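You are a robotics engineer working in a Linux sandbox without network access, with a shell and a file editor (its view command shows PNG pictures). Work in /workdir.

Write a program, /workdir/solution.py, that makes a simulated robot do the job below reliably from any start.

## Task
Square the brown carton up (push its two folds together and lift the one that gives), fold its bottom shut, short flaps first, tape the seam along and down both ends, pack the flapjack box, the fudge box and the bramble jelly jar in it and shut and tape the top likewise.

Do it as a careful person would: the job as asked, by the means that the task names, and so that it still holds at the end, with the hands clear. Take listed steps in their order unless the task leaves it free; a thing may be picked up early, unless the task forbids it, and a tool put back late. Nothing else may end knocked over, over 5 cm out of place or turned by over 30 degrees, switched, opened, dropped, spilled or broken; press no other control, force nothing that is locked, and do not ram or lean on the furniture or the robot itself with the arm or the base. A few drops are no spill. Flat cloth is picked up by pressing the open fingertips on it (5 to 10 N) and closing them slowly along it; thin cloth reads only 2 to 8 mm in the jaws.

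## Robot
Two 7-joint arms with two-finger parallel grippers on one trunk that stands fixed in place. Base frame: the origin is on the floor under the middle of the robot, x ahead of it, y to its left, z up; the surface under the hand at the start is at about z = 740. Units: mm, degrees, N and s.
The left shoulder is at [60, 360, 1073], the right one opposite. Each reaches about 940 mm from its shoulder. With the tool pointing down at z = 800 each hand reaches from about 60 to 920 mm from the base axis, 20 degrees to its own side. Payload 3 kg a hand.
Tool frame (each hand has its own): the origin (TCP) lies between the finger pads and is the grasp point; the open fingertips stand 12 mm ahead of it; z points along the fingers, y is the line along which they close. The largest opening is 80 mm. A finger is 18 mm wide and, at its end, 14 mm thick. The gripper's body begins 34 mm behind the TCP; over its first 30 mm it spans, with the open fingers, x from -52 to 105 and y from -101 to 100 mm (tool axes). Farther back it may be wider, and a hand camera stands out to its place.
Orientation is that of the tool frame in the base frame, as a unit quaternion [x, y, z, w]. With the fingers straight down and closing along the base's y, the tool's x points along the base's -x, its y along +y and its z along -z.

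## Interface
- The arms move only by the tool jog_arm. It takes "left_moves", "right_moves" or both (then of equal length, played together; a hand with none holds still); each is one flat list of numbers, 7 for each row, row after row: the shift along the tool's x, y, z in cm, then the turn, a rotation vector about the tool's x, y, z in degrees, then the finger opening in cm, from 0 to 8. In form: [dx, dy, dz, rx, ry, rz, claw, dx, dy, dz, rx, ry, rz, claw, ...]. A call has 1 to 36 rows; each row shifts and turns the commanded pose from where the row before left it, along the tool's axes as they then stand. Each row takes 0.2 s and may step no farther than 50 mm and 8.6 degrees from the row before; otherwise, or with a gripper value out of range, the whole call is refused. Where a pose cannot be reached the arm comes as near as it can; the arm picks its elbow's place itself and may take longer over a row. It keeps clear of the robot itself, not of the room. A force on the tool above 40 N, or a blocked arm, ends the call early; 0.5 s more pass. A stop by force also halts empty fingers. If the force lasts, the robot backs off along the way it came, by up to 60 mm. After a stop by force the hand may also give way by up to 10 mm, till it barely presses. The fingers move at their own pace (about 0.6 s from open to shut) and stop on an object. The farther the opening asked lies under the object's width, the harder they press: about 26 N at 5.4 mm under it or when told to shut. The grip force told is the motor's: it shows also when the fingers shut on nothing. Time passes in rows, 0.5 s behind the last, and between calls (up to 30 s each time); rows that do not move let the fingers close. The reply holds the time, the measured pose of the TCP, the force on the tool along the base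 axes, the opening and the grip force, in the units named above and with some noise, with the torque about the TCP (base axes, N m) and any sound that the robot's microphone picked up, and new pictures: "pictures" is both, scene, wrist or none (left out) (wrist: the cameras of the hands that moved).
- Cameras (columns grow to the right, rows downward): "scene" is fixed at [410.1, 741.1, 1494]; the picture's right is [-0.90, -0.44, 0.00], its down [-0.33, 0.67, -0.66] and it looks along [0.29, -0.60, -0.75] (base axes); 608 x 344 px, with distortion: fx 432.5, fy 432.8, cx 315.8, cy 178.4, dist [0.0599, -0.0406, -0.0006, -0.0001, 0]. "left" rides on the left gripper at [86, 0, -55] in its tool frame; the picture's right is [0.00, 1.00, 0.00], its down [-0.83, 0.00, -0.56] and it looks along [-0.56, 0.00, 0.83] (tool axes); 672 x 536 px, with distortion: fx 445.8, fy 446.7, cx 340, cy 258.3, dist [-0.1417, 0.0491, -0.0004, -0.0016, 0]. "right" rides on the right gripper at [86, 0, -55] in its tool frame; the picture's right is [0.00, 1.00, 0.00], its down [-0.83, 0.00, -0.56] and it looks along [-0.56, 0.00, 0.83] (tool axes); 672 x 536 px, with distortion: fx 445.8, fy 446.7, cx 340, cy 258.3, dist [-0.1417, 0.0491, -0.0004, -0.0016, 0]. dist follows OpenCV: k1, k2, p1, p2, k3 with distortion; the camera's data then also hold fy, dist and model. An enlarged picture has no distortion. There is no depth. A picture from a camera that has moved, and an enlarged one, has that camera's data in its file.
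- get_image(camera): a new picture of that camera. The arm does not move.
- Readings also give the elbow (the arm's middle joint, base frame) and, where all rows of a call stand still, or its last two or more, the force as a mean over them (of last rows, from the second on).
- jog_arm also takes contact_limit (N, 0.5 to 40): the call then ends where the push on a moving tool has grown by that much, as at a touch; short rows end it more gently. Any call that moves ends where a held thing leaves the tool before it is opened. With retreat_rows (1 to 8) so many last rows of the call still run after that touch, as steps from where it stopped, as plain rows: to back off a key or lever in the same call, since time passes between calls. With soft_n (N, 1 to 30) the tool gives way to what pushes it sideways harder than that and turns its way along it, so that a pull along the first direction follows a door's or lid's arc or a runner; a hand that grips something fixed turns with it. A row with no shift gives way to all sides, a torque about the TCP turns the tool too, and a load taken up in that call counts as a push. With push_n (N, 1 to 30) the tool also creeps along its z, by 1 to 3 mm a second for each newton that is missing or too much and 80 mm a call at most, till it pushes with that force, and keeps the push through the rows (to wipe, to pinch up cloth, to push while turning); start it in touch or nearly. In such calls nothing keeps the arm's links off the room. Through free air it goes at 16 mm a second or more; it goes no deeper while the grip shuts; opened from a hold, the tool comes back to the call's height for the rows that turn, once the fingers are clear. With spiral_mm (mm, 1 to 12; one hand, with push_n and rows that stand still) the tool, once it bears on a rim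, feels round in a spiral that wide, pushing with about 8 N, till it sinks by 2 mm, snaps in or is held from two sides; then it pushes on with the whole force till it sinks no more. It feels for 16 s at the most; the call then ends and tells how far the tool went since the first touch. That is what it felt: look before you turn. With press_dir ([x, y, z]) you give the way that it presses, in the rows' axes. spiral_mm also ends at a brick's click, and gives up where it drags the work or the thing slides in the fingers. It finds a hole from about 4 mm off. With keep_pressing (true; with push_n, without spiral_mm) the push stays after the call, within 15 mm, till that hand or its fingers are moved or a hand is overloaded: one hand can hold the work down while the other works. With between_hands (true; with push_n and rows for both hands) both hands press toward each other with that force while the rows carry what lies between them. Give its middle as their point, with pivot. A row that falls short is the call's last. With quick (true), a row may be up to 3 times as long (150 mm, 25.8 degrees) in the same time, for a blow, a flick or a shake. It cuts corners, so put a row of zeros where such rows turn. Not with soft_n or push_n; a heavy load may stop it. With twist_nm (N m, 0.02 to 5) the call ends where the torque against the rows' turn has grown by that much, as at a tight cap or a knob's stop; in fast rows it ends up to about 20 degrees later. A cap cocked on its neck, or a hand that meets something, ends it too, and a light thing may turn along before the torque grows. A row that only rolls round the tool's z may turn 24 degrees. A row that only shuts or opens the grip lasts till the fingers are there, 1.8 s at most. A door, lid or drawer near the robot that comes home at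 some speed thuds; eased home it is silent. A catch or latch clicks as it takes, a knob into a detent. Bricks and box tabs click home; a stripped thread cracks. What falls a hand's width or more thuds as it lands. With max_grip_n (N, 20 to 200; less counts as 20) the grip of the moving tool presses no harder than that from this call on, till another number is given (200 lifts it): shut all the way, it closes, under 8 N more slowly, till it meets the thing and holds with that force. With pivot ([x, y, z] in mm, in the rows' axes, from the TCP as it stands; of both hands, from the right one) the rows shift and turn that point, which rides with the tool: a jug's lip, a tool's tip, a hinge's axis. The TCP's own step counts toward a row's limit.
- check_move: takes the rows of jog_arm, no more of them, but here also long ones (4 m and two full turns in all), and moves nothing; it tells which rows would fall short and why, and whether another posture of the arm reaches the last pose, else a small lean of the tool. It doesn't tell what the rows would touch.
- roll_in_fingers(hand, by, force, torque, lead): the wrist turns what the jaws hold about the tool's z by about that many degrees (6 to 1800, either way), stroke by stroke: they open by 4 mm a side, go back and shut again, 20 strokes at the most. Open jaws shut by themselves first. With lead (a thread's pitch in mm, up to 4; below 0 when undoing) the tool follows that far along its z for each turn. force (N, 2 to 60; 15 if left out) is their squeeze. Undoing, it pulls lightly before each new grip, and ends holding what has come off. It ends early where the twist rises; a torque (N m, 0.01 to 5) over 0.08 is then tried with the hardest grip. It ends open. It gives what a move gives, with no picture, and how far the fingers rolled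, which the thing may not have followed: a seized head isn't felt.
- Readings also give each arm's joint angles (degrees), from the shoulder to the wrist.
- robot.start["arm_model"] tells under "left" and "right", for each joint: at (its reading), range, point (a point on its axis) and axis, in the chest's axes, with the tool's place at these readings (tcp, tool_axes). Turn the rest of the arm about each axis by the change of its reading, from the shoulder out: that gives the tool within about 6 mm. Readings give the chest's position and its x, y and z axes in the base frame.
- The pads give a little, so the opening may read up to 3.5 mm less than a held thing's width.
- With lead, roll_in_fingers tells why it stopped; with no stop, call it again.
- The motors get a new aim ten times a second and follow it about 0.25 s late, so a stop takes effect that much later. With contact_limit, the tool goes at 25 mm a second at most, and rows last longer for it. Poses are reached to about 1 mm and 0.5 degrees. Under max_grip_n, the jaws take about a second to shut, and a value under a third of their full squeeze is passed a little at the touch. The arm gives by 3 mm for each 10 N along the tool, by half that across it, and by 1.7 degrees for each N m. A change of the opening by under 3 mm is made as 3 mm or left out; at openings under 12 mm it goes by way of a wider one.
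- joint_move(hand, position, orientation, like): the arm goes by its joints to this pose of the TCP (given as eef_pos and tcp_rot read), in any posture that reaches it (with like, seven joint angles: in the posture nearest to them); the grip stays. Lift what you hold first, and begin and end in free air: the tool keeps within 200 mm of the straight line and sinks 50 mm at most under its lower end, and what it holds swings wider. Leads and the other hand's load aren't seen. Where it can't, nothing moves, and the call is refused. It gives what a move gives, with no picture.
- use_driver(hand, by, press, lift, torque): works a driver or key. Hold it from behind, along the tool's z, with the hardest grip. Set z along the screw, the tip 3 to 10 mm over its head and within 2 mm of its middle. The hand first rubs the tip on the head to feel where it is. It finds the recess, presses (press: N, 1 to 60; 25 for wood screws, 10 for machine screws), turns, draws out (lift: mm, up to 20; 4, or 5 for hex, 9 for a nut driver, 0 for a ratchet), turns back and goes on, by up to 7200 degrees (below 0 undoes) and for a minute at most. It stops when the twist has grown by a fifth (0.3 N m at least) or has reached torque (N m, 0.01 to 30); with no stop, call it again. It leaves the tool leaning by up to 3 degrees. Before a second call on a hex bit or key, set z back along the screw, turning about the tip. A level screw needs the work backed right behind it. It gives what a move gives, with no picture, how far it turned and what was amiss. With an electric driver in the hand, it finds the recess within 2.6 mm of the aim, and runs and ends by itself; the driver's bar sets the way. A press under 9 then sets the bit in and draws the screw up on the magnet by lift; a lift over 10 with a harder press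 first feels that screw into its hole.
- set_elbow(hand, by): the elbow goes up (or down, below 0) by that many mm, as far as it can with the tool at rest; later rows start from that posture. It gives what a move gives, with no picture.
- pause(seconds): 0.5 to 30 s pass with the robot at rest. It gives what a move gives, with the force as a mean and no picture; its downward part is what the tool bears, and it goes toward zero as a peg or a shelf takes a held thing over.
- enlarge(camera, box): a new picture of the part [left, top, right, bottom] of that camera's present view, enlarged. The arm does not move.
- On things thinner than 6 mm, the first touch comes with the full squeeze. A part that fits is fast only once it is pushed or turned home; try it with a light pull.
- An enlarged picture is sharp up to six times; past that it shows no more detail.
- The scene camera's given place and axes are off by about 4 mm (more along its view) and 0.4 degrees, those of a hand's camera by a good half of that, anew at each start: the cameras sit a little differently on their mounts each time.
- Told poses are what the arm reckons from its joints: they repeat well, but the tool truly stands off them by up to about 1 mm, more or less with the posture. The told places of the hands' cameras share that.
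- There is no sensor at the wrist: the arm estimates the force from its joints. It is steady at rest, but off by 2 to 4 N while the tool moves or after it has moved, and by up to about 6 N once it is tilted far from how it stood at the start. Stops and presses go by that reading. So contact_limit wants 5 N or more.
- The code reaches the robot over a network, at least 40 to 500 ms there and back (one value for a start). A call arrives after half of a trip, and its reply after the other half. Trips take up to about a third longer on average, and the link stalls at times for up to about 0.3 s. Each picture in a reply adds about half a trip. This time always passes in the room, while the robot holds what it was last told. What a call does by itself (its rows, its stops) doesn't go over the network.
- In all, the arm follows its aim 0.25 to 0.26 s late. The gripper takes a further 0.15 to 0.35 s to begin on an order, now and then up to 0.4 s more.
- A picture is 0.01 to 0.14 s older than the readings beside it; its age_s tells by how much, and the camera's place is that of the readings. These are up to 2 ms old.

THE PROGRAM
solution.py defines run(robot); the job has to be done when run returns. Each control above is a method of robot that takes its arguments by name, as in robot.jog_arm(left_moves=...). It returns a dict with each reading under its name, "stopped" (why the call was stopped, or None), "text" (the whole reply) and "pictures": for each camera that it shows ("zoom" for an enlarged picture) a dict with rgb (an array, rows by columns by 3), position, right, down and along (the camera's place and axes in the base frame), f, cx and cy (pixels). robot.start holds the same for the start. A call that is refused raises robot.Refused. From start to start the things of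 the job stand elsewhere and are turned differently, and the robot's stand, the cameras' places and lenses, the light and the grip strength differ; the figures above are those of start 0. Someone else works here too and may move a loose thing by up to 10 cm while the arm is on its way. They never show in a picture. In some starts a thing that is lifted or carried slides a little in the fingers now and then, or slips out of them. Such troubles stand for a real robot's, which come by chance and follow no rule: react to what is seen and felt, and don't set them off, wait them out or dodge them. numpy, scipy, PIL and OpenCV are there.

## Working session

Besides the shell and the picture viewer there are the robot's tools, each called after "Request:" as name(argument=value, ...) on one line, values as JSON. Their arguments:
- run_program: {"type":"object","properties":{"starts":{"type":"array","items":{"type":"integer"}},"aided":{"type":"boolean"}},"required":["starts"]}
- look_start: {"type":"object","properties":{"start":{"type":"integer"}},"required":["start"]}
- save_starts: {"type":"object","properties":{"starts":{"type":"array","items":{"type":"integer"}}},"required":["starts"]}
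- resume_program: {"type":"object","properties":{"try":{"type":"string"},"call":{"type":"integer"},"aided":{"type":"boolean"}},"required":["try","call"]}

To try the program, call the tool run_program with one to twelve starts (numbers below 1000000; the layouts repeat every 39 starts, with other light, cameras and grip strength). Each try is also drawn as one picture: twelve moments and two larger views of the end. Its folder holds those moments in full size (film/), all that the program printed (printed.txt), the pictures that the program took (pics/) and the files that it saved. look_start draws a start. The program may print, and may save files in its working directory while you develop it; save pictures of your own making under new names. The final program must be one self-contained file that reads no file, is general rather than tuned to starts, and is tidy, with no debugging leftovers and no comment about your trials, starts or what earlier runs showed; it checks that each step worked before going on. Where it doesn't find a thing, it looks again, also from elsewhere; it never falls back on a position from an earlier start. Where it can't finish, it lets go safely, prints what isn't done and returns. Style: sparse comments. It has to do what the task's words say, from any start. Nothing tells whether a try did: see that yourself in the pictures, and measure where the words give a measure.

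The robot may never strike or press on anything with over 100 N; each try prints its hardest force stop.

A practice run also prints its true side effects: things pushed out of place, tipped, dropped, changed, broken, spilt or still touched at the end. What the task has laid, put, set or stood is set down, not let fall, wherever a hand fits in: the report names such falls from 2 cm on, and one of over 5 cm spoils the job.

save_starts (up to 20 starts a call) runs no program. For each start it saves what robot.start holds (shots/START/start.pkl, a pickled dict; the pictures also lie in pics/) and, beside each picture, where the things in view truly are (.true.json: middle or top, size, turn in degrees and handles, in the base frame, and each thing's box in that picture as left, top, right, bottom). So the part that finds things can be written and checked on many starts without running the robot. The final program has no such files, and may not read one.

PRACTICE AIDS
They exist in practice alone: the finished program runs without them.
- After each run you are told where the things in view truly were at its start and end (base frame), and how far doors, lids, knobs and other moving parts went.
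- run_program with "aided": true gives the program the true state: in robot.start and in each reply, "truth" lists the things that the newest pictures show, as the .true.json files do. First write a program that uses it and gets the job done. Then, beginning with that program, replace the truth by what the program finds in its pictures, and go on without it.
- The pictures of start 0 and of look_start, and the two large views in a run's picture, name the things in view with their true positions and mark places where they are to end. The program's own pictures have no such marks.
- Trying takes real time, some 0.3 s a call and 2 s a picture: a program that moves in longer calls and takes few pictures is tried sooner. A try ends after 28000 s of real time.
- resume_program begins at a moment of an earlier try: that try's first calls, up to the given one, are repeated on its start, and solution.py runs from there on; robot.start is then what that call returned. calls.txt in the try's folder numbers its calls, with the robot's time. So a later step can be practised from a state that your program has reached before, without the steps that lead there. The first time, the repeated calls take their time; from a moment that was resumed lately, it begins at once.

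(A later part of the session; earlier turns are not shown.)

```bash
cd /workdir && sed -n 1,290p src/50_job.py
```

```text
# Fingers down, camera to the hand's own side.
OUTWARD = {h: facing(-Z, SIDE[h] * Y) for h in HANDS}
# From the fingertips' edge on the side away from the camera, and on its side, to the TCP.
FROM_EDGE, FROM_CAMERA_EDGE = shift(9, 0, -12), shift(-9, 0, -12)
PITCHES = [(-65,), (-80,), (-48,)]
OPEN_TIPS, SHUT_TIPS = [(-9, 0, 12), (9, 0, 12)], corners((-9, -14, 12), (9, 14, 12))

# The tape gun: its roller from its pose, and the hand from the roller.
ROLLER, ROLLER_RADIUS = shift(141.5, -50.5, Gun.height), 12
GRIP = shift(-186, 33.5, 5) @ turn(Y, 196)
GUN_BALLS = [(*apply(inv(ROLLER @ GRIP), (x, y, Gun.height)), r)
             for x, y, r in ((35, 10, 58), (133, -45, 30), (95, -30, 35), (-135, -17, 20))]


def leaning(h, angle):
    """Fingers down and inward, the wrist leaning to the hand's own side."""
    return turn(X, -SIDE[h] * angle) @ OUTWARD[h]


def viewing(target, bearing, slope, distance):
    """The hand whose camera sees the target from that bearing, `slope` degrees off the vertical."""
    return shift(target) @ turn(Z, bearing) @ turn(Y, slope) @ shift(0, 0, distance) @ turn(X, 180) @ turn(Y, 34) @ shift(-86, 0, 55)


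def on_flap(frame, h, angle, r, gap, R, tips=OPEN_TIPS, half=WIDTH, wall=LONG_WALL, inside=False):
    """The hand, turned like R, with its tips on the flap of its own side, r from the crease."""
    along, normal = vec(0, -SIDE[h] * sin(angle), cos(angle)), vec(0, SIDE[h] * cos(angle), sin(angle))
    point = vec(0, SIDE[h] * half, wall) + r * along + (-gap if inside else gap + CARD) * normal
    tips, normal = apply(R, tips), -normal if inside else normal
    return frame @ shift(point - tips.mean(0) - normal * ((tips - tips.mean(0)) @ normal).min()) @ R


def both(make, *values):
    return {h: [make(h, *np.atleast_1d(v)) for v in values] for h in HANDS}


def part(plan, first, last=None):
    return {h: path[first:last] for h, path in plan.items()}


def in_turns(legs):
    """One plan from legs that the hands make one after the other."""
    plan = {h: [next(path[0] for hand, path in legs if hand == h)] for h in HANDS}
    for hand, path in legs:
        for h in HANDS:
            plan[h] += path if h == hand else plan[h][-1:] * len(path)
    return plan


def squaring_plan(flat, goal, inward, stretch):
    """The right hand is a stop at its fold. The left lifts the other fold and takes it past square.
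    The hands in `inward` begin leaning over the carton, clear of what stands beside it; `stretch` tilts the left for reach."""
    def fold(h, angle, squeeze=0, lift=0):
        frame = blend(flat, goal @ shift(0, WIDTH, 0), np.interp(angle, [6, 70], [0, 1])) @ shift(0, 0, lift)
        first = -20 * (h in inward)
        if h == 'right':
            lean = np.interp(angle, [13, 33, 86], [first, 0, 36])
            y = -2 * WIDTH - CARD * sin(angle) + squeeze + min(lean, 0) / 10
            return frame @ shift(0, y, 2 + 18 * sin(max(lean, 0))) @ leaning(h, lean) @ FROM_EDGE
        # The near finger pushes the fold; the far one steps on to the upper wall and takes over.
        lean = np.interp(angle, [6, 28], [first, 0])
        tilt = np.interp(angle, [54, 68, 78, 86, 110], [stretch, 15, 15, 7.5, 0])
        depth = np.interp(angle, [13, 54, 64, 78, 86, 110, 132], [5 - 7 * sin(stretch), 5, 9, 9, 12, 3, 2])
        yaw = np.interp(angle, [68, 78], [0, -20])
        y, z = 2 * LENGTH * cos(angle) + CARD * sin(min(angle, 90)) - lean / 10, 2 * CARD + 2 * LENGTH * sin(angle)
        return frame @ shift(-30, y - squeeze, z - depth) @ turn(Z, yaw) @ turn(Y, -tilt) @ leaning(h, lean) @ shift(9, 30, -12)

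    steps = [(0, 10), (6, 10), (13, 6), (28, 3), (42, 2), (54, 2), (61, 1), (68, 1), (73, 1), (78, 1), 86]
    plan = both(fold, (0, -7, 110), (0, -7, 20), (0, -7), *steps)
    plan['left'] += [fold('left', a) for a in (93, 101, 110, 118, 125, 132)]
    plan['left'] += [fold('left', *a) for a in ((90, -2, 12), (88, -30, 30), (88, -130, 60))]
    plan['right'] += [fold('right', 86, -15, 10), fold('right', 86, -120, 230)]
    return plan


def tipping_path(carton, here, there, h, pitch):
    """Level fingers squeeze the long walls and tip the carton away by 90 degrees."""
    ends = [LONG_WALL + (CARD if flaps == SHUT else FLAP) for flaps in (carton.down, carton.up)]
    hull = corners((-LENGTH - CARD, 0, -ends[0]), (LENGTH + CARD, 0, ends[1]))
    start, x, z = (90, -30, 20) if carton.lying else (0, -60, 30)

    def hold(t, lift, gap, up=0):
        height = lift - apply(turn(Y, start + 90 * t), hull)[:, 2].min()
        return (blend(here, there, t) @ shift(0, 0, height + up) @ turn(Y, 90 * t) @ shift(x, SIDE[h] * (WIDTH + CARD + gap), z)
                @ turn(Y, pitch) @ leaning(h, 77) @ turn(Z, 180) @ FROM_CAMERA_EDGE)

    turning = [(t, 8, -6) for t in np.linspace(0, 1, 10)]
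    return [hold(*a) for a in ((0, 0, 50, 150), (0, 0, 22), (0, 0, -6), *turning, (1, 0, -6), (1, 0, 8), (1, 0, 30, 25), (1, 0, 50, 150))]


def sliding_path(carton, there, h, pitch, camera_up):
    R = turn(Y, pitch) @ (leaning(h, 55) @ turn(Z, 180) @ FROM_CAMERA_EDGE if camera_up else leaning(h, 45) @ FROM_EDGE)
    return [blend(carton.pose, there, t) @ shift(0, SIDE[h] * (WIDTH + CARD + gap), carton.height + 15 + up) @ R
            for t, gap, up in ((0, 60, 100), (0, 18, 0), (0, -2, 0), (.5, -2, 0), (1, -2, 0), (1, 15, 0), (1, 60, 100))]


def spreading_plan(frame):
    def press(h, angle, gap=0, lift=0):
        return shift(0, 0, lift) @ on_flap(frame, h, -angle, 58, gap, leaning(h, 18), inside=True)

    return both(press, (0, 14, 110), (0, 14), *range(0, 106, 15), 80, 60, 40, (30, 10, 90))


def short_flaps_plan(frame):
    def press(h, angle, gap=0, lift=0):
        R = turn(Z, -76) @ leaning(h, 22) @ turn(Z, 180)
        r = np.interp(angle, [0, 45, 90, 120], [64, 52, 42, 48])
        return shift(0, 0, lift) @ on_flap(frame @ turn(Z, 90), h, angle, r, gap, R, SHUT_TIPS, LENGTH, SHORT_WALL)

    return both(press, (0, 18, 60), (0, 18), *np.linspace(0, 120, 11), 100, 80, 60, 30, (0, 18, 60))


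def long_flaps_plan(frame):
    def press(h, angle, gap=0, lift=0):
        lean = np.interp(angle, [-20, 0, 30, 60], [-8, 0, 28, 42])
        if angle > 0:
            return shift(0, 0, lift) @ on_flap(frame, h, angle, np.interp(angle, [30, 90], [68, 54]), gap, leaning(h, lean))
        # A push under a splayed flap would lift the carton, so the fingers' sides take its edge.
        edge = vec(0, SIDE[h] * (WIDTH + gap - FLAP * sin(angle) + CARD * cos(angle)), LONG_WALL + FLAP * cos(angle) + lift)
        return frame @ shift(edge) @ leaning(h, lean) @ shift(9, 0, np.interp(angle, [-70, 0], [1, 9]))

    return both(press, (-75, 22, 110), (-75, 22), *range(-75, 76, 15), 95, 75, 60, 45, (30, 8), (30, 70, 70))


def taping_legs(frame):
    """The strip starts on the far wall and ends on the near one. The left hand keeps the carton down."""
    end, top = LENGTH + CARD + ROLLER_RADIUS, LONG_WALL + CARD + ROLLER_RADIUS

    def roller(*steps):
        return 'right', [frame @ shift(x, 0, z) @ turn(Y, -tilt) @ facing(-Y, -Z) @ GRIP for x, z, tilt in steps]

    def astride(z, y=0):
        return frame @ shift(-65, y, LONG_WALL + CARD + z) @ turn(Y, -25) @ facing(-Z, -X) @ FROM_CAMERA_EDGE

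    def beside(z, y=58):
        return frame @ shift(-10, y, LONG_WALL + CARD + z) @ leaning('left', 40) @ FROM_CAMERA_EDGE

    return {'above': ('left', [astride(130), astride(60)]),
            'hold': ('left', [astride(-6)]),
            'come': roller((end + 30, 150, -20), (end + 14, 6, -48)),
            'far': roller((end - 7, 4, -48)),
            'up': roller((end - 7, 46, -48)),
            'over': roller((end, 57, -42), (end + 1, top + 4, -28), (end - 15, top + 4, -5), (end - 16, top - 5, -3)),
            'begin': roller((45, top - 5, 3)),
            'aside': ('left', [astride(45), astride(60, 110), beside(45, 110), beside(15)]),
            'steady': ('left', [beside(-6)]),
            'along': roller((0, top - 5, 10), (30 - end, top - 5, 20), (14 - end, top - 5, 28)),
            'round': roller((-4 - end, top - 3, 50), (-5 - end, 45, 74)),
            'near': roller((6 - end, 45, 74)),
            'down': roller((6 - end, 4, 74)),
            'cut': roller((4 - end, 4, 55), (2 - end, 4, 39)),
            'off': roller((-20 - end, 8, 39)),
            'let go': ('left', [beside(15), beside(110, 150)]),
            'leave': roller((-25 - end, 110, 20))}


class Job:
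    def __init__(self, robot):
        self.bot = Bot(robot)
        self.board, self.flat, self.carton, self.gun = Board(), Flat(), Carton(), Gun()
        self.goods = [Good('flapjack box', 'green', 115, 50, 40), Good('fudge box', 'pink', 85, 48, 36),
                      Jar('bramble jelly jar', 'red', 52, 52, 63)]
        self.about = [self.flat, self.gun, *self.goods]
        self.work = self.tip = self.home = None

    def furniture(self):
        B = self.board.pose
        return [Box(B, (-335, -2000, -800), (2000, -450, 2000)), Box(B, (-2000, -2000, -800), (2000, -620, 2000)),
                Box(B, (-200, -450, -800), (900, 460, 0)), Box(B, (-1500, 470, -800), (20, 2000, 28)),
                Box(B, (-440, 590, 0), (-120, 920, 180)), Box(B, (480, -500, 0), (900, 500, 850)),
                Box(B @ shift(215, 0, -12) @ turn(Y, -58), (0, -60, -200), (310, 400, 0)),
                Box(ORIGIN, (-185, -485, 0), (215, 485, 745)), Box(ORIGIN, (-180, -30, 0), (-118, 30, 2000))]

    def solids(self, *but):
        return [solid for thing in self.about if thing not in but for solid in thing.solids()]

    def ease(self, h, path, *but):
        return self.bot.arm[h].ease(path, self.furniture() + self.solids(*but))

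    def pairings(self, path, styles, opening, *but):
        """Each hand has its own best styles of a path. Gives how well the best pair goes, and pairs to try."""
        ranks = []
        for h in HANDS:
            scores = []
            for style in styles:
                free = self.bot.freedom({h: path(h, *style)}, {h: opening}, self.solids(*but))
                scores.append(min(free, self.ease(h, path(h, *style), *but)) if free > 0 else 0)
                if scores[-1] > .75:
                    break
            ranks.append((max(scores), [styles[i] for i in np.argsort(scores)[::-1][:2]]))
        return min(score for score, _ in ranks), list(itertools.product(*[best for _, best in ranks]))

    def ready(self, plans, opening=None, thing=None, moves=False, again=True):
        grip = opening if isinstance(opening, dict) else dict.fromkeys(HANDS if opening is not None else (), opening)
        own = thing.solids() if thing else []
        try:
            return self.bot.ready(plans, grip, self.furniture(), self.solids(thing), *(((), own) if moves else (own, ())))
        except NoWay:
            if not again:
                raise
        self.rest(*HANDS)
        return self.ready(plans, opening, thing, moves, False)

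    def rest(self, *hands):
        for h in hands:
            self.ready([{h: [self.board.pose @ planar(v, SIDE[h] * u, 0, 330) @ turn(Z, a) @ facing(-Z, -X)]}
                        for v, u in ((-200, 290), (-60, 290), (-280, 200)) for a in (0, -SIDE[h] * 60)], again=False)

    def go_and_see(self, thing, h, number=0):
        """Brings a hand's camera to one of its views of the thing; another number gives another view."""
        target, yaw = thing.pose[:3, 3] + thing.height * Z, yaw_of(self.board.pose)
        bearings = np.roll([125, 160, 90, 195, 60], -number) * SIDE[h] + yaw
        self.ready([{h: [viewing(target, bearing, slope, thing.range)]} for bearing in bearings for slope in thing.slopes],
                   None if self.bot.arm[h].loaded else 80, again=False)

    def approach(self, thing, make, opening, options=((),), moves=False, lead=0):
        """Goes to the start of the plan that `make` gives for one of the options, and `lead` steps on,
        and looks from there whether the thing is still in its place."""
        for attempt in range(4):
            plans = [make(*option) for option in options]
            k = self.ready(plans, opening, thing, moves)
            if lead:
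                self.bot.move(part(plans[k], 1, 1 + lead), step=30)
            if self.confirm(thing):
                return make(*options[k])
            if lead:
                self.bot.move(part(plans[k], 0, 1))
            self.locate(thing)
        raise Trouble('the %s does not stay in its place' % thing.name)

    def approach_both(self, path, styles, opening):
        options = self.pairings(path, styles, opening, self.carton)[1]
        return self.approach(self.carton, lambda *pair: {h: path(h, *s) for h, s in zip(HANDS, pair)}, opening, options, True)

    def choose_stations(self):
        """Where the carton is taped, and how far it must be turned from there to be tipped over."""
        board, gun, best = self.board.pose, self.bot.arm['right'], 0
        samples = Carton(), Carton()
        samples[0].becomes(SHUT, OPEN)
        samples[1].becomes(SHUT, OPEN, lying=True)
        yaws = sorted(range(-36, 97, 6), key=lambda yaw: abs(yaw + 23 + 2.2 * yaw_of(board)))[:3]
        for v, u, yaw in itertools.product((-35, -60, -82), (10, -20, 40), yaws):
            work, score = board @ planar(v, u, yaw), 1
            gun.carry(GUN_BALLS)
            for z in (LONG_WALL + CARD, LONG_WALL + FLAP):
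                if score > best:
                    path = [T for h, leg in taping_legs(work @ shift(0, 0, z)).values() if h == 'right' for T in leg]
                    score = min(score, self.ease('right', path, self.flat, self.gun))
            gun.carry([])
            for back, worth in ((0, 1), (36 * np.sign(yaw), .3)):
                tip, total = work @ turn(Z, -back), score
                for sample in samples:
                    if total * worth > best:
                        total = min(total, self.pairings(partial(tipping_path, sample, tip, tip), PITCHES, 40, self.flat)[0])
                if total * worth > best:
                    best, self.work, self.tip = total * worth, work, tip
                    self.bot.note('station', v, u, yaw, back, '%.2f %.2f' % (score, total))
            if best > .75:
                break
        if not best:
            raise Trouble('there is no place on the board where both arms can work')

    def choose_squaring(self):
        """Where the flat carton must lie to be squared up, where it then ends, and which hands lean inward."""
        board, flat, near, best = self.board.pose, self.flat.pose, self.solids(self.flat), (0,)
        outline, tube = self.flat.parts(ORIGIN, ())[0].points(20), corners((-130, -84, 10), (130, 84, 40))
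        v0, u0 = apply(inv(board), flat[:3, 3])[:2]
        v1, u1 = apply(inv(board), self.tip[:3, 3])[:2]
        for stretch, v, u in itertools.product((0, 15), (v0, -20, -75), (u0, -18, -33, 0, -48)):
            start = board @ planar(v, u, yaw_of(inv(board) @ flat))
            way = margin(outline, [blend(flat, start, .3), start], near) / 5 if apart(flat, start) > 1 else 1
            for goal in (board @ planar(v1, u1, 0), board @ planar(-120, 115, 0)):
                for inward in ((), ('left',), ('right',), HANDS):
                    plan = squaring_plan(start, goal, inward, stretch)
                    score = min(way, margin(tube, [goal, goal], near) / 10, self.bot.freedom(plan, dict.fromkeys(HANDS, 60), near))
                    if score > .55:
                        break
                if score > best[0]:
                    best = max(best, (min(score, *[self.ease(h, plan[h], self.flat) for h in HANDS]), start, goal, inward, stretch), key=lambda b: b[0])
                    self.bot.note('squaring', round(v), round(u), ii(apply(inv(board), goal[:3, 3])), inward, stretch, '%.2f %.2f' % (score, best[0]))
                if best[0] > .55:
                    return best[1:]
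        if not best[0]:
            raise Trouble('there is no room to square the carton up')
        return best[1:]

    def drag_flat(self, there):
        def make(yaw, h):
            here, press = self.flat.pose, planar(0, LENGTH - WIDTH, yaw, 12) @ facing(-Z, -X)
```

```bash
cd /workdir && sed -n 290,540p src/50_job.py
```

```text
            here, press = self.flat.pose, planar(0, LENGTH - WIDTH, yaw, 12) @ facing(-Z, -X)
            return {h: [shift(0, 0, z) @ T @ press for T, z in ((here, 150), (here, 25), (here, 4), (there, 4), (there, 150))]}

        (h, path), = self.approach(self.flat, make, 80, list(itertools.product((0, 60, -60), HANDS))).items()
        self.bot.go(h, path[1], grip=80)
        self.bot.go(h, path[2], step=7)
        self.note('pressed')
        self.bot.go(h, path[3], step=10)
        self.bot.go(h, path[4])
        self.flat.pose = there
        self.locate(self.flat)

    def square_up(self):
        bot = self.bot
        for attempt in range(3):
            start, *style = self.choose_squaring()
            if apart(start, self.flat.pose) > 4:
                self.drag_flat(start)
            else:
                break
        plan = self.approach(self.flat, lambda: squaring_plan(self.flat.pose, *style), 60)
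        bot.move(part(plan, 1, 3), dict.fromkeys(HANDS, 60), step=25)
        bot.tare()
        bot.move(part(plan, 3, 5), step=5)
        self.note('lift')
        bot.move(part(plan, 5, 14), step=12, swing=4)
        self.note('open')
        bot.go('right', *plan['right'][14:], step=30)
        bot.go('left', *plan['left'][14:20], step=12)
        self.note('over')
        bot.wait(14)
        bot.go('left', *plan['left'][18:13:-1], *plan['left'][20:], step=20)
        self.about[0], self.carton.pose = self.carton, style[0]
        self.carton.becomes(OPEN, OPEN, lying=True)
        self.locate(self.carton)
        self.note('squared')

    def slide(self, there):
        bot = self.bot
        styles = [(pitch, camera_up) for pitch in (0, -35, 35) for camera_up in (False, True)]
        plan = self.approach_both(partial(sliding_path, self.carton, there), styles, 80)
        bot.move(part(plan, 1, 2), dict.fromkeys(HANDS, 80), step=30)
        bot.move(part(plan, 2, 6), step=8, swing=4)
        bot.move(part(plan, 6), step=35)
        self.carton.pose = there
        self.locate(self.carton)
        self.note('slid')

    def tip_over(self):
        bot, carton = self.bot, self.carton

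        def path(h, pitch):
            return tipping_path(carton, carton.pose, self.tip, h, pitch)

        if apart(carton.pose, self.tip) > 20 and self.pairings(path, PITCHES, 40, carton)[0] < .3:
            self.slide(self.tip)
        plan = self.approach_both(path, PITCHES, 40)
        bot.move(part(plan, 1, 2), dict.fromkeys(HANDS, 40), step=30)
        bot.tare()
        bot.move(part(plan, 2, 3), step=8)
        self.note('squeezed')
        bot.move(part(plan, 3, -4), step=20, swing=5)
        self.note('turned')
        bot.move(part(plan, -4, -2), step=5)
        bot.move(part(plan, -2), step=35)
        carton.pose = self.tip
        carton.becomes(*((carton.down, carton.up) if carton.lying else (carton.up, carton.down, True)))
        self.locate(carton)
        self.note('tipped')

    def spread_long_flaps(self):
        bot, carton = self.bot, self.carton
        if apart(carton.pose, self.work) > 20:
            self.slide(self.work)
        plan = self.approach(carton, lambda: spreading_plan(carton.frame), 60)
        bot.move(part(plan, 1, 2), dict.fromkeys(HANDS, 60), step=25)
        bot.move(part(plan, 2, -4), step=12)
        bot.wait(3)
        bot.move(part(plan, -4), step=25)
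        carton.becomes(SPREAD)
        self.locate(carton)
        self.note('spread')

    def fold_short_flaps(self):
        """Each flap is bent past shut and held, so that it stays low."""
        bot, carton = self.bot, self.carton
        plan = self.approach(carton, lambda: short_flaps_plan(carton.frame), 0)
        bot.move(part(plan, 1, 2), dict.fromkeys(HANDS, 0), step=20)
        bot.move(part(plan, 2, -5), step=12)
        self.note('short')
        bot.wait(4)
        bot.move(part(plan, -5), step=25)
        carton.becomes(TUCKED)
        self.note('rest')

    def fold_long_flaps(self):
        """The left fingers keep the short flaps down till the first long flap is over them."""
        bot, carton = self.bot, self.carton

        def make():
            pins = [carton.frame @ shift(0, 60, SHORT_WALL + CARD + 12 + z) @ OUTWARD['left'] for z in (110, 50, -21)]
            return {'left': pins, 'right': long_flaps_plan(carton.frame)['right']}

        pins = self.approach(carton, make, {'left': 80, 'right': 60})['left']
        plan = long_flaps_plan(carton.frame)
        bot.go('left', *pins[1:], grip=80, step=15)
        self.note('pinned')
        for h in HANDS[::-1]:
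            if h == 'left':
                bot.go(h, pins[1], pins[0])
                self.ready([{h: plan[h]}], 60, carton, again=False)
            bot.go(h, *plan[h][1:3], grip=60, step=30)
            bot.go(h, *plan[h][3:-5], step=12)
            self.note('long')
        bot.wait(3)
        bot.move(part(plan, -5), step=25)
        carton.becomes(AJAR)
        self.locate(carton)
        self.note('rest')

    def take_gun(self):
        bot, gun = self.bot, self.gun
        self.locate(gun)
        path = self.approach(gun, lambda: {'right': [shift(0, 0, z) @ gun.pose @ ROLLER @ GRIP for z in (200, 55, 0, 260)]}, 45, lead=1)['right']
        bot.go('right', *path[1:3], grip=45, step=20)
        bot.go('right', path[2], grip=0)
        bot.wait(1)
        self.about.remove(gun)
        bot.arm['right'].carry(GUN_BALLS)
        bot.go('right', path[1], path[3], step=25)
        self.note('gun %.1f %.1f' % (bot.width('right'), bot.now['right_grasp_force']))

    def return_gun(self):
        bot = self.bot
        path = [shift(0, 0, z) @ self.gun.pose @ ROLLER @ GRIP for z in (260, 25, 0)]
        self.ready([{'right': path}])
        bot.go('right', path[1])
        bot.go('right', path[2], step=8)
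        bot.go('right', path[2], grip=45)
        bot.wait(.5)
        bot.arm['right'].carry([])
        self.about.append(self.gun)
        bot.go('right', path[1], path[0])
        self.note('gun back')

    def tape(self):
        bot, carton = self.bot, self.carton
        self.approach(carton, lambda: in_turns(list(taping_legs(carton.frame).values())), {'left': 80})
        paces = {'above': 45, 'come': 30, 'far': 5, 'aside': 30, 'along': 10, 'near': 4, 'off': 20, 'let go': 40, 'leave': 30}
        for name, (h, path) in taping_legs(carton.frame).items():
            bot.go(h, *path, grip={'above': 80, 'aside': 70}.get(name), step=paces.get(name, 8), swing=5 if h == 'right' else 8)
            if name == 'come':
                bot.tare()
            if name in ('hold', 'far', 'up', 'over', 'begin', 'along', 'near', 'down', 'cut'): self.note(name)
        carton.becomes(SHUT)

    def close(self):
        self.fold_short_flaps()
        self.fold_long_flaps()
        self.take_gun()
        self.tape()
        self.return_gun()
        self.locate(self.carton)

    def carry(self, good, holds, places):
        """Takes the good by the first of the holds (in its own frame) that serves, and lets it go at one of the places for that hold."""
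        bot, high = self.bot, BOARD_LEVEL + 260

        def make(hold, h):
            T = good.middle(good.pose, good.form) @ hold
            return {h: [raised(T @ shift(0, 0, -60), high - 60), T @ shift(0, 0, -40), T, shift(0, 0, 50) @ T, raised(T, high)]}

        (h, path), = self.approach(good, make, 72, list(itertools.product(holds, HANDS)), lead=1).items()
        hold = inv(good.middle(good.pose, good.form)) @ path[2]
        bot.go(h, *path[1:3], grip=72, step=15)
        bot.go(h, path[2], grip=0)
        bot.wait(1)
        bot.go(h, *path[3:], step=25)
        self.about.remove(good)
        width = bot.width(h)
        self.note('%s %.1f' % (good.name, width))
        plans = [{h: [raised(place[0], high)] + place} for place in places(hold)]
        path = plans[self.ready(plans, None, self.carton)][h]
        bot.go(h, *path[1:-1], step=25)
        bot.go(h, path[-1], step=8)
        self.note('down')
        bot.go(h, path[-1], grip=width + 14)
        bot.wait(.5)
        bot.go(h, *path[-2::-1], step=25)
        self.note('placed')
        return path[-1] @ inv(hold)

    def jar_holds(self, jar):
        if jar.lying:
            return [turn(Y, -62) @ shift(0, 0, 8) @ facing(-Z, X)]
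        yaw = yaw_of(self.board.pose) - yaw_of(jar.pose)
        return [planar(0, 0, yaw + a, jar.height - 5) @ facing(-Z, -X) for a in (0, -45, 45, -90, 90)]

    def stand_aside(self, jar):
        def places(hold):
            return [[T @ planar(0, 0, a, z) @ hold for z in (30, 1)] for T in spots[:2] for a in range(0, 360, 60)]

        spots = [self.board.pose @ shift(v, u, jar.height) for v in range(-120, 121, 40) for u in range(200, 361, 40)]
        spots.sort(key=lambda T: -margin([(0, 0, -20), (0, 0, 150)], [T, T], self.solids(jar)))
        jar.pose, jar.form = raised(self.carry(jar, self.jar_holds(jar), places), BOARD_LEVEL), (0, 0, 0)
        jar.pose = shift(jar.pose[:3, 3])
        self.about.append(jar)
        self.locate(jar)

    def pack(self, good):
        """The boxes go one on the other in the middle, the only place where the hand fits in; the jar stands beside them."""
        flapjack, fudge, jar = self.goods
        floor = self.carton.frame @ shift(0, 0, -LONG_WALL)
        self.locate(good)
        if good is jar:
            if jar.lying:
                self.stand_aside(jar)
            place = [floor @ shift(x, 0, z) @ facing(-Z, -X) for x, z in ((53, 100), (57, 72.5))]
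            return self.carry(jar, self.jar_holds(jar), lambda hold: [place])
        hold = shift(0, 0, good.height - 6) @ turn(Y, -20) @ facing(-Z, X)
        level = good.height + (flapjack.size[2] if good is fudge else 0)
        places = [[floor @ planar(x, 5 * side, 90 * side, level + z) @ hold for x, z in ((0, 25), (-6, 2))] for side in (1, -1)]
        self.carry(good, [planar(x, 0, a) @ hold for x in (0, -12, 12) for a in (180, 0)], lambda hold: places)

    def do(self):
        self.survey()
        self.choose_stations()
        self.square_up()
        self.tip_over()
        self.spread_long_flaps()
        self.close()
        self.tip_over()
        self.tip_over()
        self.spread_long_flaps()
        for good in self.goods:
            for attempt in range(3):
                try:
                    self.pack(good)
                    break
                except Dropped:
                    for h in HANDS:
                        self.bot.go(h, shift(0, 0, 120) @ self.bot.aim[h], grip=80)
        self.close()
        self.rest(*HANDS)

    def note(self, tag):
        pass
```

```bash
cd /workdir && cat dev/hook.py dev/dry.py dev/drys.sh dev/sv.py dev/lg.sh dev/cam.py dev/build.sh dev/e.py
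```

```text
# ---------------------------------------------------------------- dev hooks
import os, pickle, time, re
np.set_printoptions(precision=1, suppress=True, linewidth=200)
LOG=open('log.txt','w'); os.makedirs('st',exist_ok=True)
def log(*a): print(*a,file=LOG,flush=True)
def ii(v): return '('+','.join('%d'%round(float(a)) for a in v)+')'
DRY='tmp/dry' in os.getcwd()
TR={}; DEV={'n':0,'job':None,'t0':time.time()}
def take(r):
    t=r.get('truth')
    if t:
        for a in (t['things'] if isinstance(t,dict) else t): TR[a['name'].replace('brown carton ','')]=a
_call=Bot.call
def call(self,name,**kw):
    save(); DEV['n']+=1
    r=_call(self,name,**kw); take(r)
    std=('time','eef_pos','tcp_rot','contact_force','wrist_torque','gripper_width','grasp_force','joint angles','elbow','chest','text','pictures','truth','stopped','arm_model','joints allow','so far','mean force','taken')
    extra={k:v for k,v in r.items() if not any(t in k for t in std)}
    if r.get('stopped') or extra: log('  !',DEV['n'],name,(r.get('stopped') or '')[:110],str(extra)[:300])
    return r
Bot.call=call
class Loader(pickle.Unpickler):
    def persistent_load(self,name): return globals()[name]
class Dumper(pickle.Pickler):
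    def persistent_id(self,o): return o.__name__ if isinstance(o,type) and globals().get(o.__name__) is o and o.__module__==Job.__module__ else None
def dump(o,f): Dumper(f).dump(o); f.close()
def save():
    j=DEV['job']
    if j and not DRY: dump((DEV['n'],j.bot.aim,j.bot.opening,j.bot.bias,TR,{k:v for k,v in j.__dict__.items() if k not in('bot','eyes')},j.bot.arm['right'].loaded),open('st/%d.pkl'%DEV['n'],'wb'))
def start(robot,res=None):
    j=Job(robot)
    if res:
        DEV['n'],j.bot.aim,j.bot.opening,j.bot.bias,T,d,ld=Loader(open('/workdir/runs/%s/st/%d.pkl'%res,'rb')).load(); TR.update(T); j.__dict__.update(d); j.bot.arm['right'].carry(GUN_BALLS if ld else [])
    else:
        import glob,json
        m=re.search(r'start(\d+)',os.getcwd())
        if m:
            DEV['start']=int(m.group(1))
            for f in glob.glob('/workdir/shots/%d/pics/*.true.json'%(DEV['start']%39)): take({'truth':json.load(open(f))})
    take(robot.start); DEV['job']=j
    return j
def tplanar(name,z=752,dyaw=0):
    t=[v for k,v in TR.items() if k.endswith(name)][0]; return planar(*t['centre'][:2],t['yaw']+dyaw,z)
def tcarton():
    f=vec(*TR['brown carton']['centre'])
    for a,b in (('front top flap','front bottom flap'),('back top flap','back bottom flap')):
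        if a in TR and b in TR: pass
    return f
def note(self,tag):
    b=self.bot; c=TR.get('brown carton',{}); Bi=inv(self.board.pose)
    s=' '.join('%s e%s F%s'%(h[0],ii(b.measured(h)[:3,3]-b.aim[h][:3,3]),ii(b.force(h))) for h in HANDS)
    w=' '.join('%s%s'%(n[:2],ii(apply(Bi,TR[n]['centre']))) for n in ('brown carton','back wall') if n in TR)
    log(DEV['n'],'%.0fs'%b.now['time'],tag,s,'|',w,c.get('yaw'),c.get('tilt'),' '.join(''.join(w[0] for w in n.split())+'=%.0f'%t['now'] for n,t in sorted(TR.items()) if 'now' in t and abs(t['now'])>1 and n!='back wall'))
Job.note=note
Bot.note=lambda self,*a: log('   ',*a)
def run(robot):
    try: experiment(robot)
    except Exception:
        import traceback; log(*[l for l in traceback.format_exc().splitlines() if 'File' in l or l[:1] not in ' '][-6:])
    save(); log('end call',DEV['n'],'real %.0f s'%(time.time()-DEV['t0']))
# truth in place of vision
def t_pose(j,th):
    if th is j.board:
        try: return tplanar('packing board',dyaw=90),()
        except IndexError: return planar(*{2:(682,49),3:(725,36)}[DEV['start']%39],0,752),()
    if DRY and th.pose is not None: return th.pose,th.form
    if th is j.flat: return tplanar('brown carton',dyaw=90)@shift(0,-115,0),()
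    if th is j.gun:
        try: return tplanar('tape gun'),()
        except (IndexError,KeyError): return j.board.pose@planar(4,-303,5),()
    if th is j.carton:
        if DRY: return th.pose,th.form
        f,bk=vec(*TR['brown carton']['centre']),vec(*TR['back wall']['centre']); exp=th.pose
        if th.lying: d=vec(*TR['front top flap']['centre'])-TR['front bottom flap']['centre'] if abs(TR.get('front bottom flap',{}).get('now',0))<20 else (f-bk)@turn(Z,90)[:3,:3]; a=np.degrees(np.arctan2(d[1],d[0]))
        else: a=TR['brown carton']['yaw']
        return planar(*(f+bk)[:2]/2,yaw_of(exp)+wrap(a-yaw_of(exp),180),752),th.form
    t=TR[th.name]; B=j.board.pose; T=planar(*t['centre'][:2],t['yaw'],752); dz=t['centre'][2]-752-th.height; tilt=t.get('tilt',0)
    if tilt>45: return planar(*t['centre'][:2],yaw_of(B)+92,752),(0,90,dz)
    if isinstance(th,Jar): return shift(T[:3,3]),(0,0,0)
    a=Rotation.from_matrix((inv(T)@turn(B[:3,0],-tilt)@T)[:3,:3]).as_euler('XYZ',degrees=True)
    return T,(a[0],a[1],dz)
def shoot(j,h):
    r=j.bot.call('get_image',camera=h)
    if DRY: return None
    p=dict(r['pictures'][h]); p['png']=cv2.imencode('.png',p.pop('rgb'))[1]
    return dict(cam=h,pic=p,q={g:j.bot.joints(g) for g in HANDS},w={g:j.bot.width(g) for g in HANDS},T={g:j.bot.measured(g) for g in HANDS},loaded=j.bot.arm['right'].loaded)
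def record(j,kind,th,shots):
    T,form=t_pose(j,th); exp=th.pose
    if not DRY and shots:
        os.makedirs('ev',exist_ok=True)
        pickle.dump(dict(kind=kind,name=th.name,state=dict(th.__dict__),truth=(T,form),TR=TR,shots=shots,board=j.board.pose,others={o.name:dict(o.__dict__) for o in j.about if o is not th}),open('ev/%03d.pkl'%DEV['n'],'wb'))
    th.pose,th.form=T,form
    if exp is not None and apart(exp,T)>4: log('    %s %s off'%(kind,th.name),ii(apply(inv(exp),T[:3,3])),'%.1f'%yaw_of(inv(exp)@T))
    return exp is None or apart(exp,T)<20
def t_locate(j,th,n=0):
    shots=[]
    for h in HANDS:
        if DEV['shoot'] and not j.bot.arm[h].loaded and not (shots and isinstance(th,Good)) and not (th is j.gun and h=='left'):
            try: j.go_and_see(th,h,n); shots.append(shoot(j,h))
            except NoWay: log('    no view',h,th.name)
    record(j,'locate',th,shots)
def t_confirm(j,th):
    return record(j,'confirm',th,[shoot(j,h) for h in HANDS if np.linalg.norm(j.bot.aim[h][:2,3]-th.pose[:2,3])<300] if DEV['shoot'] else [])
def t_survey(j):
    for th in [j.board]+j.about: th.pose,th.form=t_pose(j,th)
    if DEV['shoot']:
        for n in (0,2): t_locate(j,j.flat,n)
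def use_truth(j,shoot=False):
    DEV['shoot']=shoot
    Job.survey,Job.locate,Job.confirm=t_survey,t_locate,t_confirm
"""dry run: a fake robot that only follows kinematically"""
import sys,pickle,json,glob,os,numpy as np
_d='/workdir/tmp/dry_start%s'%(sys.argv[1] if len(sys.argv)>1 else ''); os.makedirs(_d,exist_ok=True); os.chdir(_d)
exec(open('/workdir/solution.py').read())
class Fake:
    class Refused(Exception): pass
    def __init__(s,n):
        s.start=pickle.load(open(f'/workdir/shots/{n}/start.pkl','rb'))
        s.start['truth']=[t for f in glob.glob(f'/workdir/shots/{n}/pics/*.true.json') for t in json.load(open(f))['things']]
        s.q={h:vec(*s.start[h+'_joint angles']) for h in HANDS}; s.arm={h:Arm(h,vec(60,360*SIDE[h],1073)) for h in HANDS}
        s.T={h:pose(s.start[h+'_eef_pos'],Rotation.from_quat(s.start[h+'_tcp_rot']).as_matrix()) for h in HANDS}; s.t=0; s.w={h:80 for h in HANDS}; s.gap=1e3
    def reply(s):
        r={'stopped':None,'time':s.t,'pictures':{}}
        for h in HANDS:
            r[h+'_eef_pos']=s.T[h][:3,3]; r[h+'_tcp_rot']=Rotation.from_matrix(s.T[h][:3,:3]).as_quat(); r[h+'_joint angles']=s.q[h]
            r[h+'_contact_force']=[0,0,0]; r[h+'_gripper_width']=s.w[h]; r[h+'_grasp_force']=0
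        return r
    def jog_arm(s,left_moves=None,right_moves=None,**kw):
        M={h:np.reshape(m,(-1,7)) for h,m in zip(HANDS,(left_moves,right_moves)) if m}; gap=1e3; bad=0
        for i in range(len(next(iter(M.values())))):
            for h,m in M.items():
                assert np.linalg.norm(m[i,:3])<=5 and np.linalg.norm(m[i,3:6])<=8.6
                s.T[h]=s.T[h]@pose(m[i,:3]*10,Rotation.from_rotvec(np.radians(m[i,3:6])).as_matrix()); s.w[h]=m[i,6]*10
                q,e=s.arm[h].solve(s.q[h],s.T[h]); s.q[h]=q[0]; bad=max(bad,e[0],-20*slack(q)[0])
            s.t+=.2
            P=[s.arm[h].balls(s.q[h])[0][:-3] for h in HANDS]
            G=np.linalg.norm(P[0][:,None,:3]-P[1][None,:,:3],axis=-1)-P[0][:,None,3]-P[1][None,:,3]
            if G.min()<gap: gap=G.min(); who=np.unravel_index(G.argmin(),G.shape)
        if gap<10 or bad>1: log('  ?? call',DEV['n'],'arm gap %.0f bad %.0f'%(gap,bad),ii(who))
        s.t+=.7; return s.reply()
    def joint_move(s,hand,position,orientation,like):
        s.T[hand]=pose(position,Rotation.from_quat(orientation).as_matrix()); s.q[hand]=vec(*like); s.t+=2.5; return s.reply()
    def pause(s,seconds): s.t+=seconds; return s.reply()
    def get_image(s,camera): return s.reply()
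HB=np.array([(0,0,-130,48),(0,0,-165,46),(0,-62,-128,26),(0,90,-115,15),(88,0,-64,20),(50,0,-82,8),(-41,0,-62,18)]+[(0,y,z,21) for y in(-81,-40,0,40,81) for z in(-54,-88)],float)
def why(bot,plan,boxes,grip={},near=()):
    tr={}
    log('  WHY freedom %.2f'%bot.freedom(plan,grip,near))
    for h,path in plan.items():
        arm=bot.arm[h]; Q=arm.postures(path[0])
        if not len(Q): log('  WHY',h,'no posture'); continue
        rows=[]
        for q in Q:
            t=[q]; ms=[0]
            poses,legs=dense({0:path},60,12)
            for T,leg in zip(poses[0],legs):
                q,m=arm.solve(q,T); q=q[0]; t[leg:]=[q]; ms[leg:]=[m[0]]
            t=np.array(t); cl=arm.clearance(t,boxes,len(BALLS)); rows.append((min(cl.min()/30,slack(t).min(),1-max(ms),(t[:,3].min()-22)/15),t,cl,ms))
        sc,t,cl,ms=max(rows,key=lambda r:r[0]); tr[h]=arm.balls(t)
        log('  WHY',h,'%.2f'%sc,ii(t[0]),'clear',ii(cl),'slack',ii(20*slack(t)),'q4',ii(t[:,3]),'miss',ii(ms))
        log('  WHY ways',[('%.2f'%w.score,len(w.swings)) for w in bot.ways(h,path,boxes,boxes)])
        log('  WHY    now',ii(bot.joints(h)),'clear now %d'%arm.clearance(bot.joints(h),boxes)[0],'at start %d'%arm.clearance(t[0],boxes)[0])
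    if len(tr)==2:
        n=min(len(t) for t in tr.values()); log('  WHY gap',ii(gap_between(tr['left'][:n],tr['right'][:n])))
_ready=Bot.ready
def ready(self,plans,grip,fu,near,touched=(),moved=()):
    boxes=[*fu,*near,*touched]
    try: return _ready(self,plans,grip,fu,near,touched,moved)
    except NoWay:
        if len(plans)<5 or os.environ.get('WHY'): why(self,plans[0],boxes,grip,near)
        raise
Bot.ready=ready
if __name__=='__main__':
    run(Fake(int(sys.argv[1]))); print(open('log.txt').read())
# drys.sh N...: dry runs, two at a time; prints only the weak spots
export OMP_NUM_THREADS=1
one() { python3 dev/dry.py $1 | sed 's/ l e(.*//; s/ \[(.[lr].*//' | awk -v n=$1 'BEGIN{printf "%s:",n} /station|squaring/{k=$1; last[k]=$0; next} /ready/{k=$2+1; gsub(/.*\[|\].*/,""); split($0,a,", "); if(a[k]<0.32) w=w" "a[k]; next} /\?\?/{w=w" gap"$6"/"$8; next} /^[0-9]+ [0-9]+s /{if(w!="") printf " %s[%s ]",$3,w; if($3=="pressed"||$3=="slid") printf " %s",$3; w=""; next} /off|WHY/{next} {printf " %s",$0} END{print " |" last["station"] last["squaring"] w}' | sed 's/  */ /g'; }
for n in "$@"; do one $n & if [ $(jobs -r | wc -l) -ge 2 ]; then wait -n; fi; done; wait
import sys; sys.argv=sys.argv[:1]+sys.argv[1:]
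src=open('/workdir/dev/dry.py').read().replace("if __name__=='__main__':","if 0:"); exec(src)
def job(n):
    TR.clear(); r=Fake(n); j=Job(r); take(r.start); DEV['start']=n; use_truth(j); j.survey()
    return j
def best(j,plan,boxes):
    out=[]
    for h in plan:
        arm=j.bot.arm[h]; Q=arm.postures(plan[h][0])
        out.append(round(float(arm.follow(Q,plan[h],boxes)[0].max()),2) if len(Q) else -9)
    return out
def why(j,plan,boxes,top=1):
    tr={}
    for h,path in plan.items():
        arm=j.bot.arm[h]; Q=arm.postures(path[0])
        if not len(Q): print(h,'no posture'); continue
        s,track=arm.follow(Q,path,boxes)
        for i in np.argsort(-s)[:top][::-1]:
            q=track[i]; tr[h]=arm.balls(q)
            print(h,'score %.2f'%s[i],q[0].round(),q[-1].round()); print('   clear',ii(arm.clearance(q,boxes,len(BALLS))),'slack',ii(slack(q)),'q4',ii(q[:,3]))
    if len(tr)==2:
        n=min(len(t) for t in tr.values()); print('   gap',ii(gap_between(tr['left'][:n],tr['right'][:n])))
    return tr
# lg.sh RUN_DIR FROM_CALL TO_CALL: the log without the planner's lines
awk -v a=$2 -v b=${3:-9999} '/^[0-9]+ /{n=$1} /^  ! /{n=$2} n>=a&&n<=b' runs/$1/log.txt | grep -v "ready\|station" | sed 's/ ba([^)]*)//; s/ e(/(/g; s/ F(/F(/g' | cut -c1-${4:-170}
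import json,numpy as np,cv2
from PIL import Image
np.set_printoptions(precision=1, suppress=True, linewidth=200)
def load(f):
    f=f.replace('.png','')
    c=json.load(open(f+'.json')); c['rgb']=np.array(Image.open(f+'.png').convert('RGB'))
    for k in ('position','right','down','along'): c[k]=np.array(c[k],float)
    return c
def KD(c):
    K=np.array([[c['f'],0,c['cx']],[0,c.get('fy',c['f']),c['cy']],[0,0,1.]])
    return K,np.array(c.get('dist',[0,0,0,0,0]),float)
def ray(c,uv):
    K,D=KD(c)
    n=cv2.undistortPointsIter(np.array(uv,float).reshape(-1,1,2),K,D,None,None,(3,30,1e-6)).reshape(-1,2) if hasattr(cv2,'undistortPointsIter') else cv2.undistortPoints(np.array(uv,float).reshape(-1,1,2),K,D).reshape(-1,2)
    return n[:,:1]*c['right']+n[:,1:]*c['down']+c['along']
def onz(c,uv,z):
    d=ray(c,uv); return c['position']+d*((z-c['position'][2])/d[:,2:])
def proj(c,P):
    K,D=KD(c); d=np.asarray(P,float)-c['position']; z=d@c['along']
    x=d@c['right']/z; y=d@c['down']/z; r2=x*x+y*y
    k=1+D[0]*r2+D[1]*r2**2+D[4]*r2**3
    xd=x*k+2*D[2]*x*y+D[3]*(r2+2*x*x); yd=y*k+D[2]*(r2+2*y*y)+2*D[3]*x*y
    return np.stack([K[0,0]*xd+K[0,2],K[1,1]*yd+K[1,2]],-1)
def tri(obs):
    A=np.zeros((3,3));b=np.zeros(3)
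    for c,uv in obs:
        d=ray(c,uv)[0]; d/=np.linalg.norm(d); M=np.eye(3)-np.outer(d,d); A+=M; b+=M@c['position']
    return np.linalg.solve(A,b)
def rect(c,o,ex,ey,xr,yr,s=3,grid=10):
    """picture on the plane o+a*ex+b*ey; a to the right, b upward"""
    a=np.arange(xr[0],xr[1],1/s); b=np.arange(yr[1],yr[0],-1/s)
    P=np.array(o,float)+a[None,:,None]*np.array(ex,float)+b[:,None,None]*np.array(ey,float)
    uv=proj(c,P).astype(np.float32)
    im=cv2.remap(c['rgb'],uv[...,0],uv[...,1],cv2.INTER_CUBIC)
    if grid:
        ov=im.copy()
        for g in range(int(np.ceil(xr[0]/grid))*grid,int(xr[1]),grid):
            u=int((g-xr[0])*s); cv2.line(ov,(u,0),(u,im.shape[0]),(255,255,0) if g%(5*grid)==0 else (255,255,255),1)
        for g in range(int(np.ceil(yr[0]/grid))*grid,int(yr[1]),grid):
            v=int((yr[1]-g)*s); cv2.line(ov,(0,v),(im.shape[1],v),(255,255,0) if g%(5*grid)==0 else (255,255,255),1)
        im=cv2.addWeighted(im,.75,ov,.25,0)
        for g in range(int(np.ceil(xr[0]/grid))*grid,int(xr[1]),grid):
            if g%(5*grid)==0: cv2.putText(im,str(g),(int((g-xr[0])*s),12),0,.4,(255,255,0),1)
        for g in range(int(np.ceil(yr[0]/grid))*grid,int(yr[1]),grid):
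            if g%(5*grid)==0: cv2.putText(im,str(g),(0,int((yr[1]-g)*s)),0,.4,(255,255,0),1)
    return im
cd /workdir; cat src/*.py dev/hook.py dev/e.py > solution.py; python3 -m py_compile solution.py
def experiment(robot):
    j=start(robot); use_truth(j,True); j.do()
```

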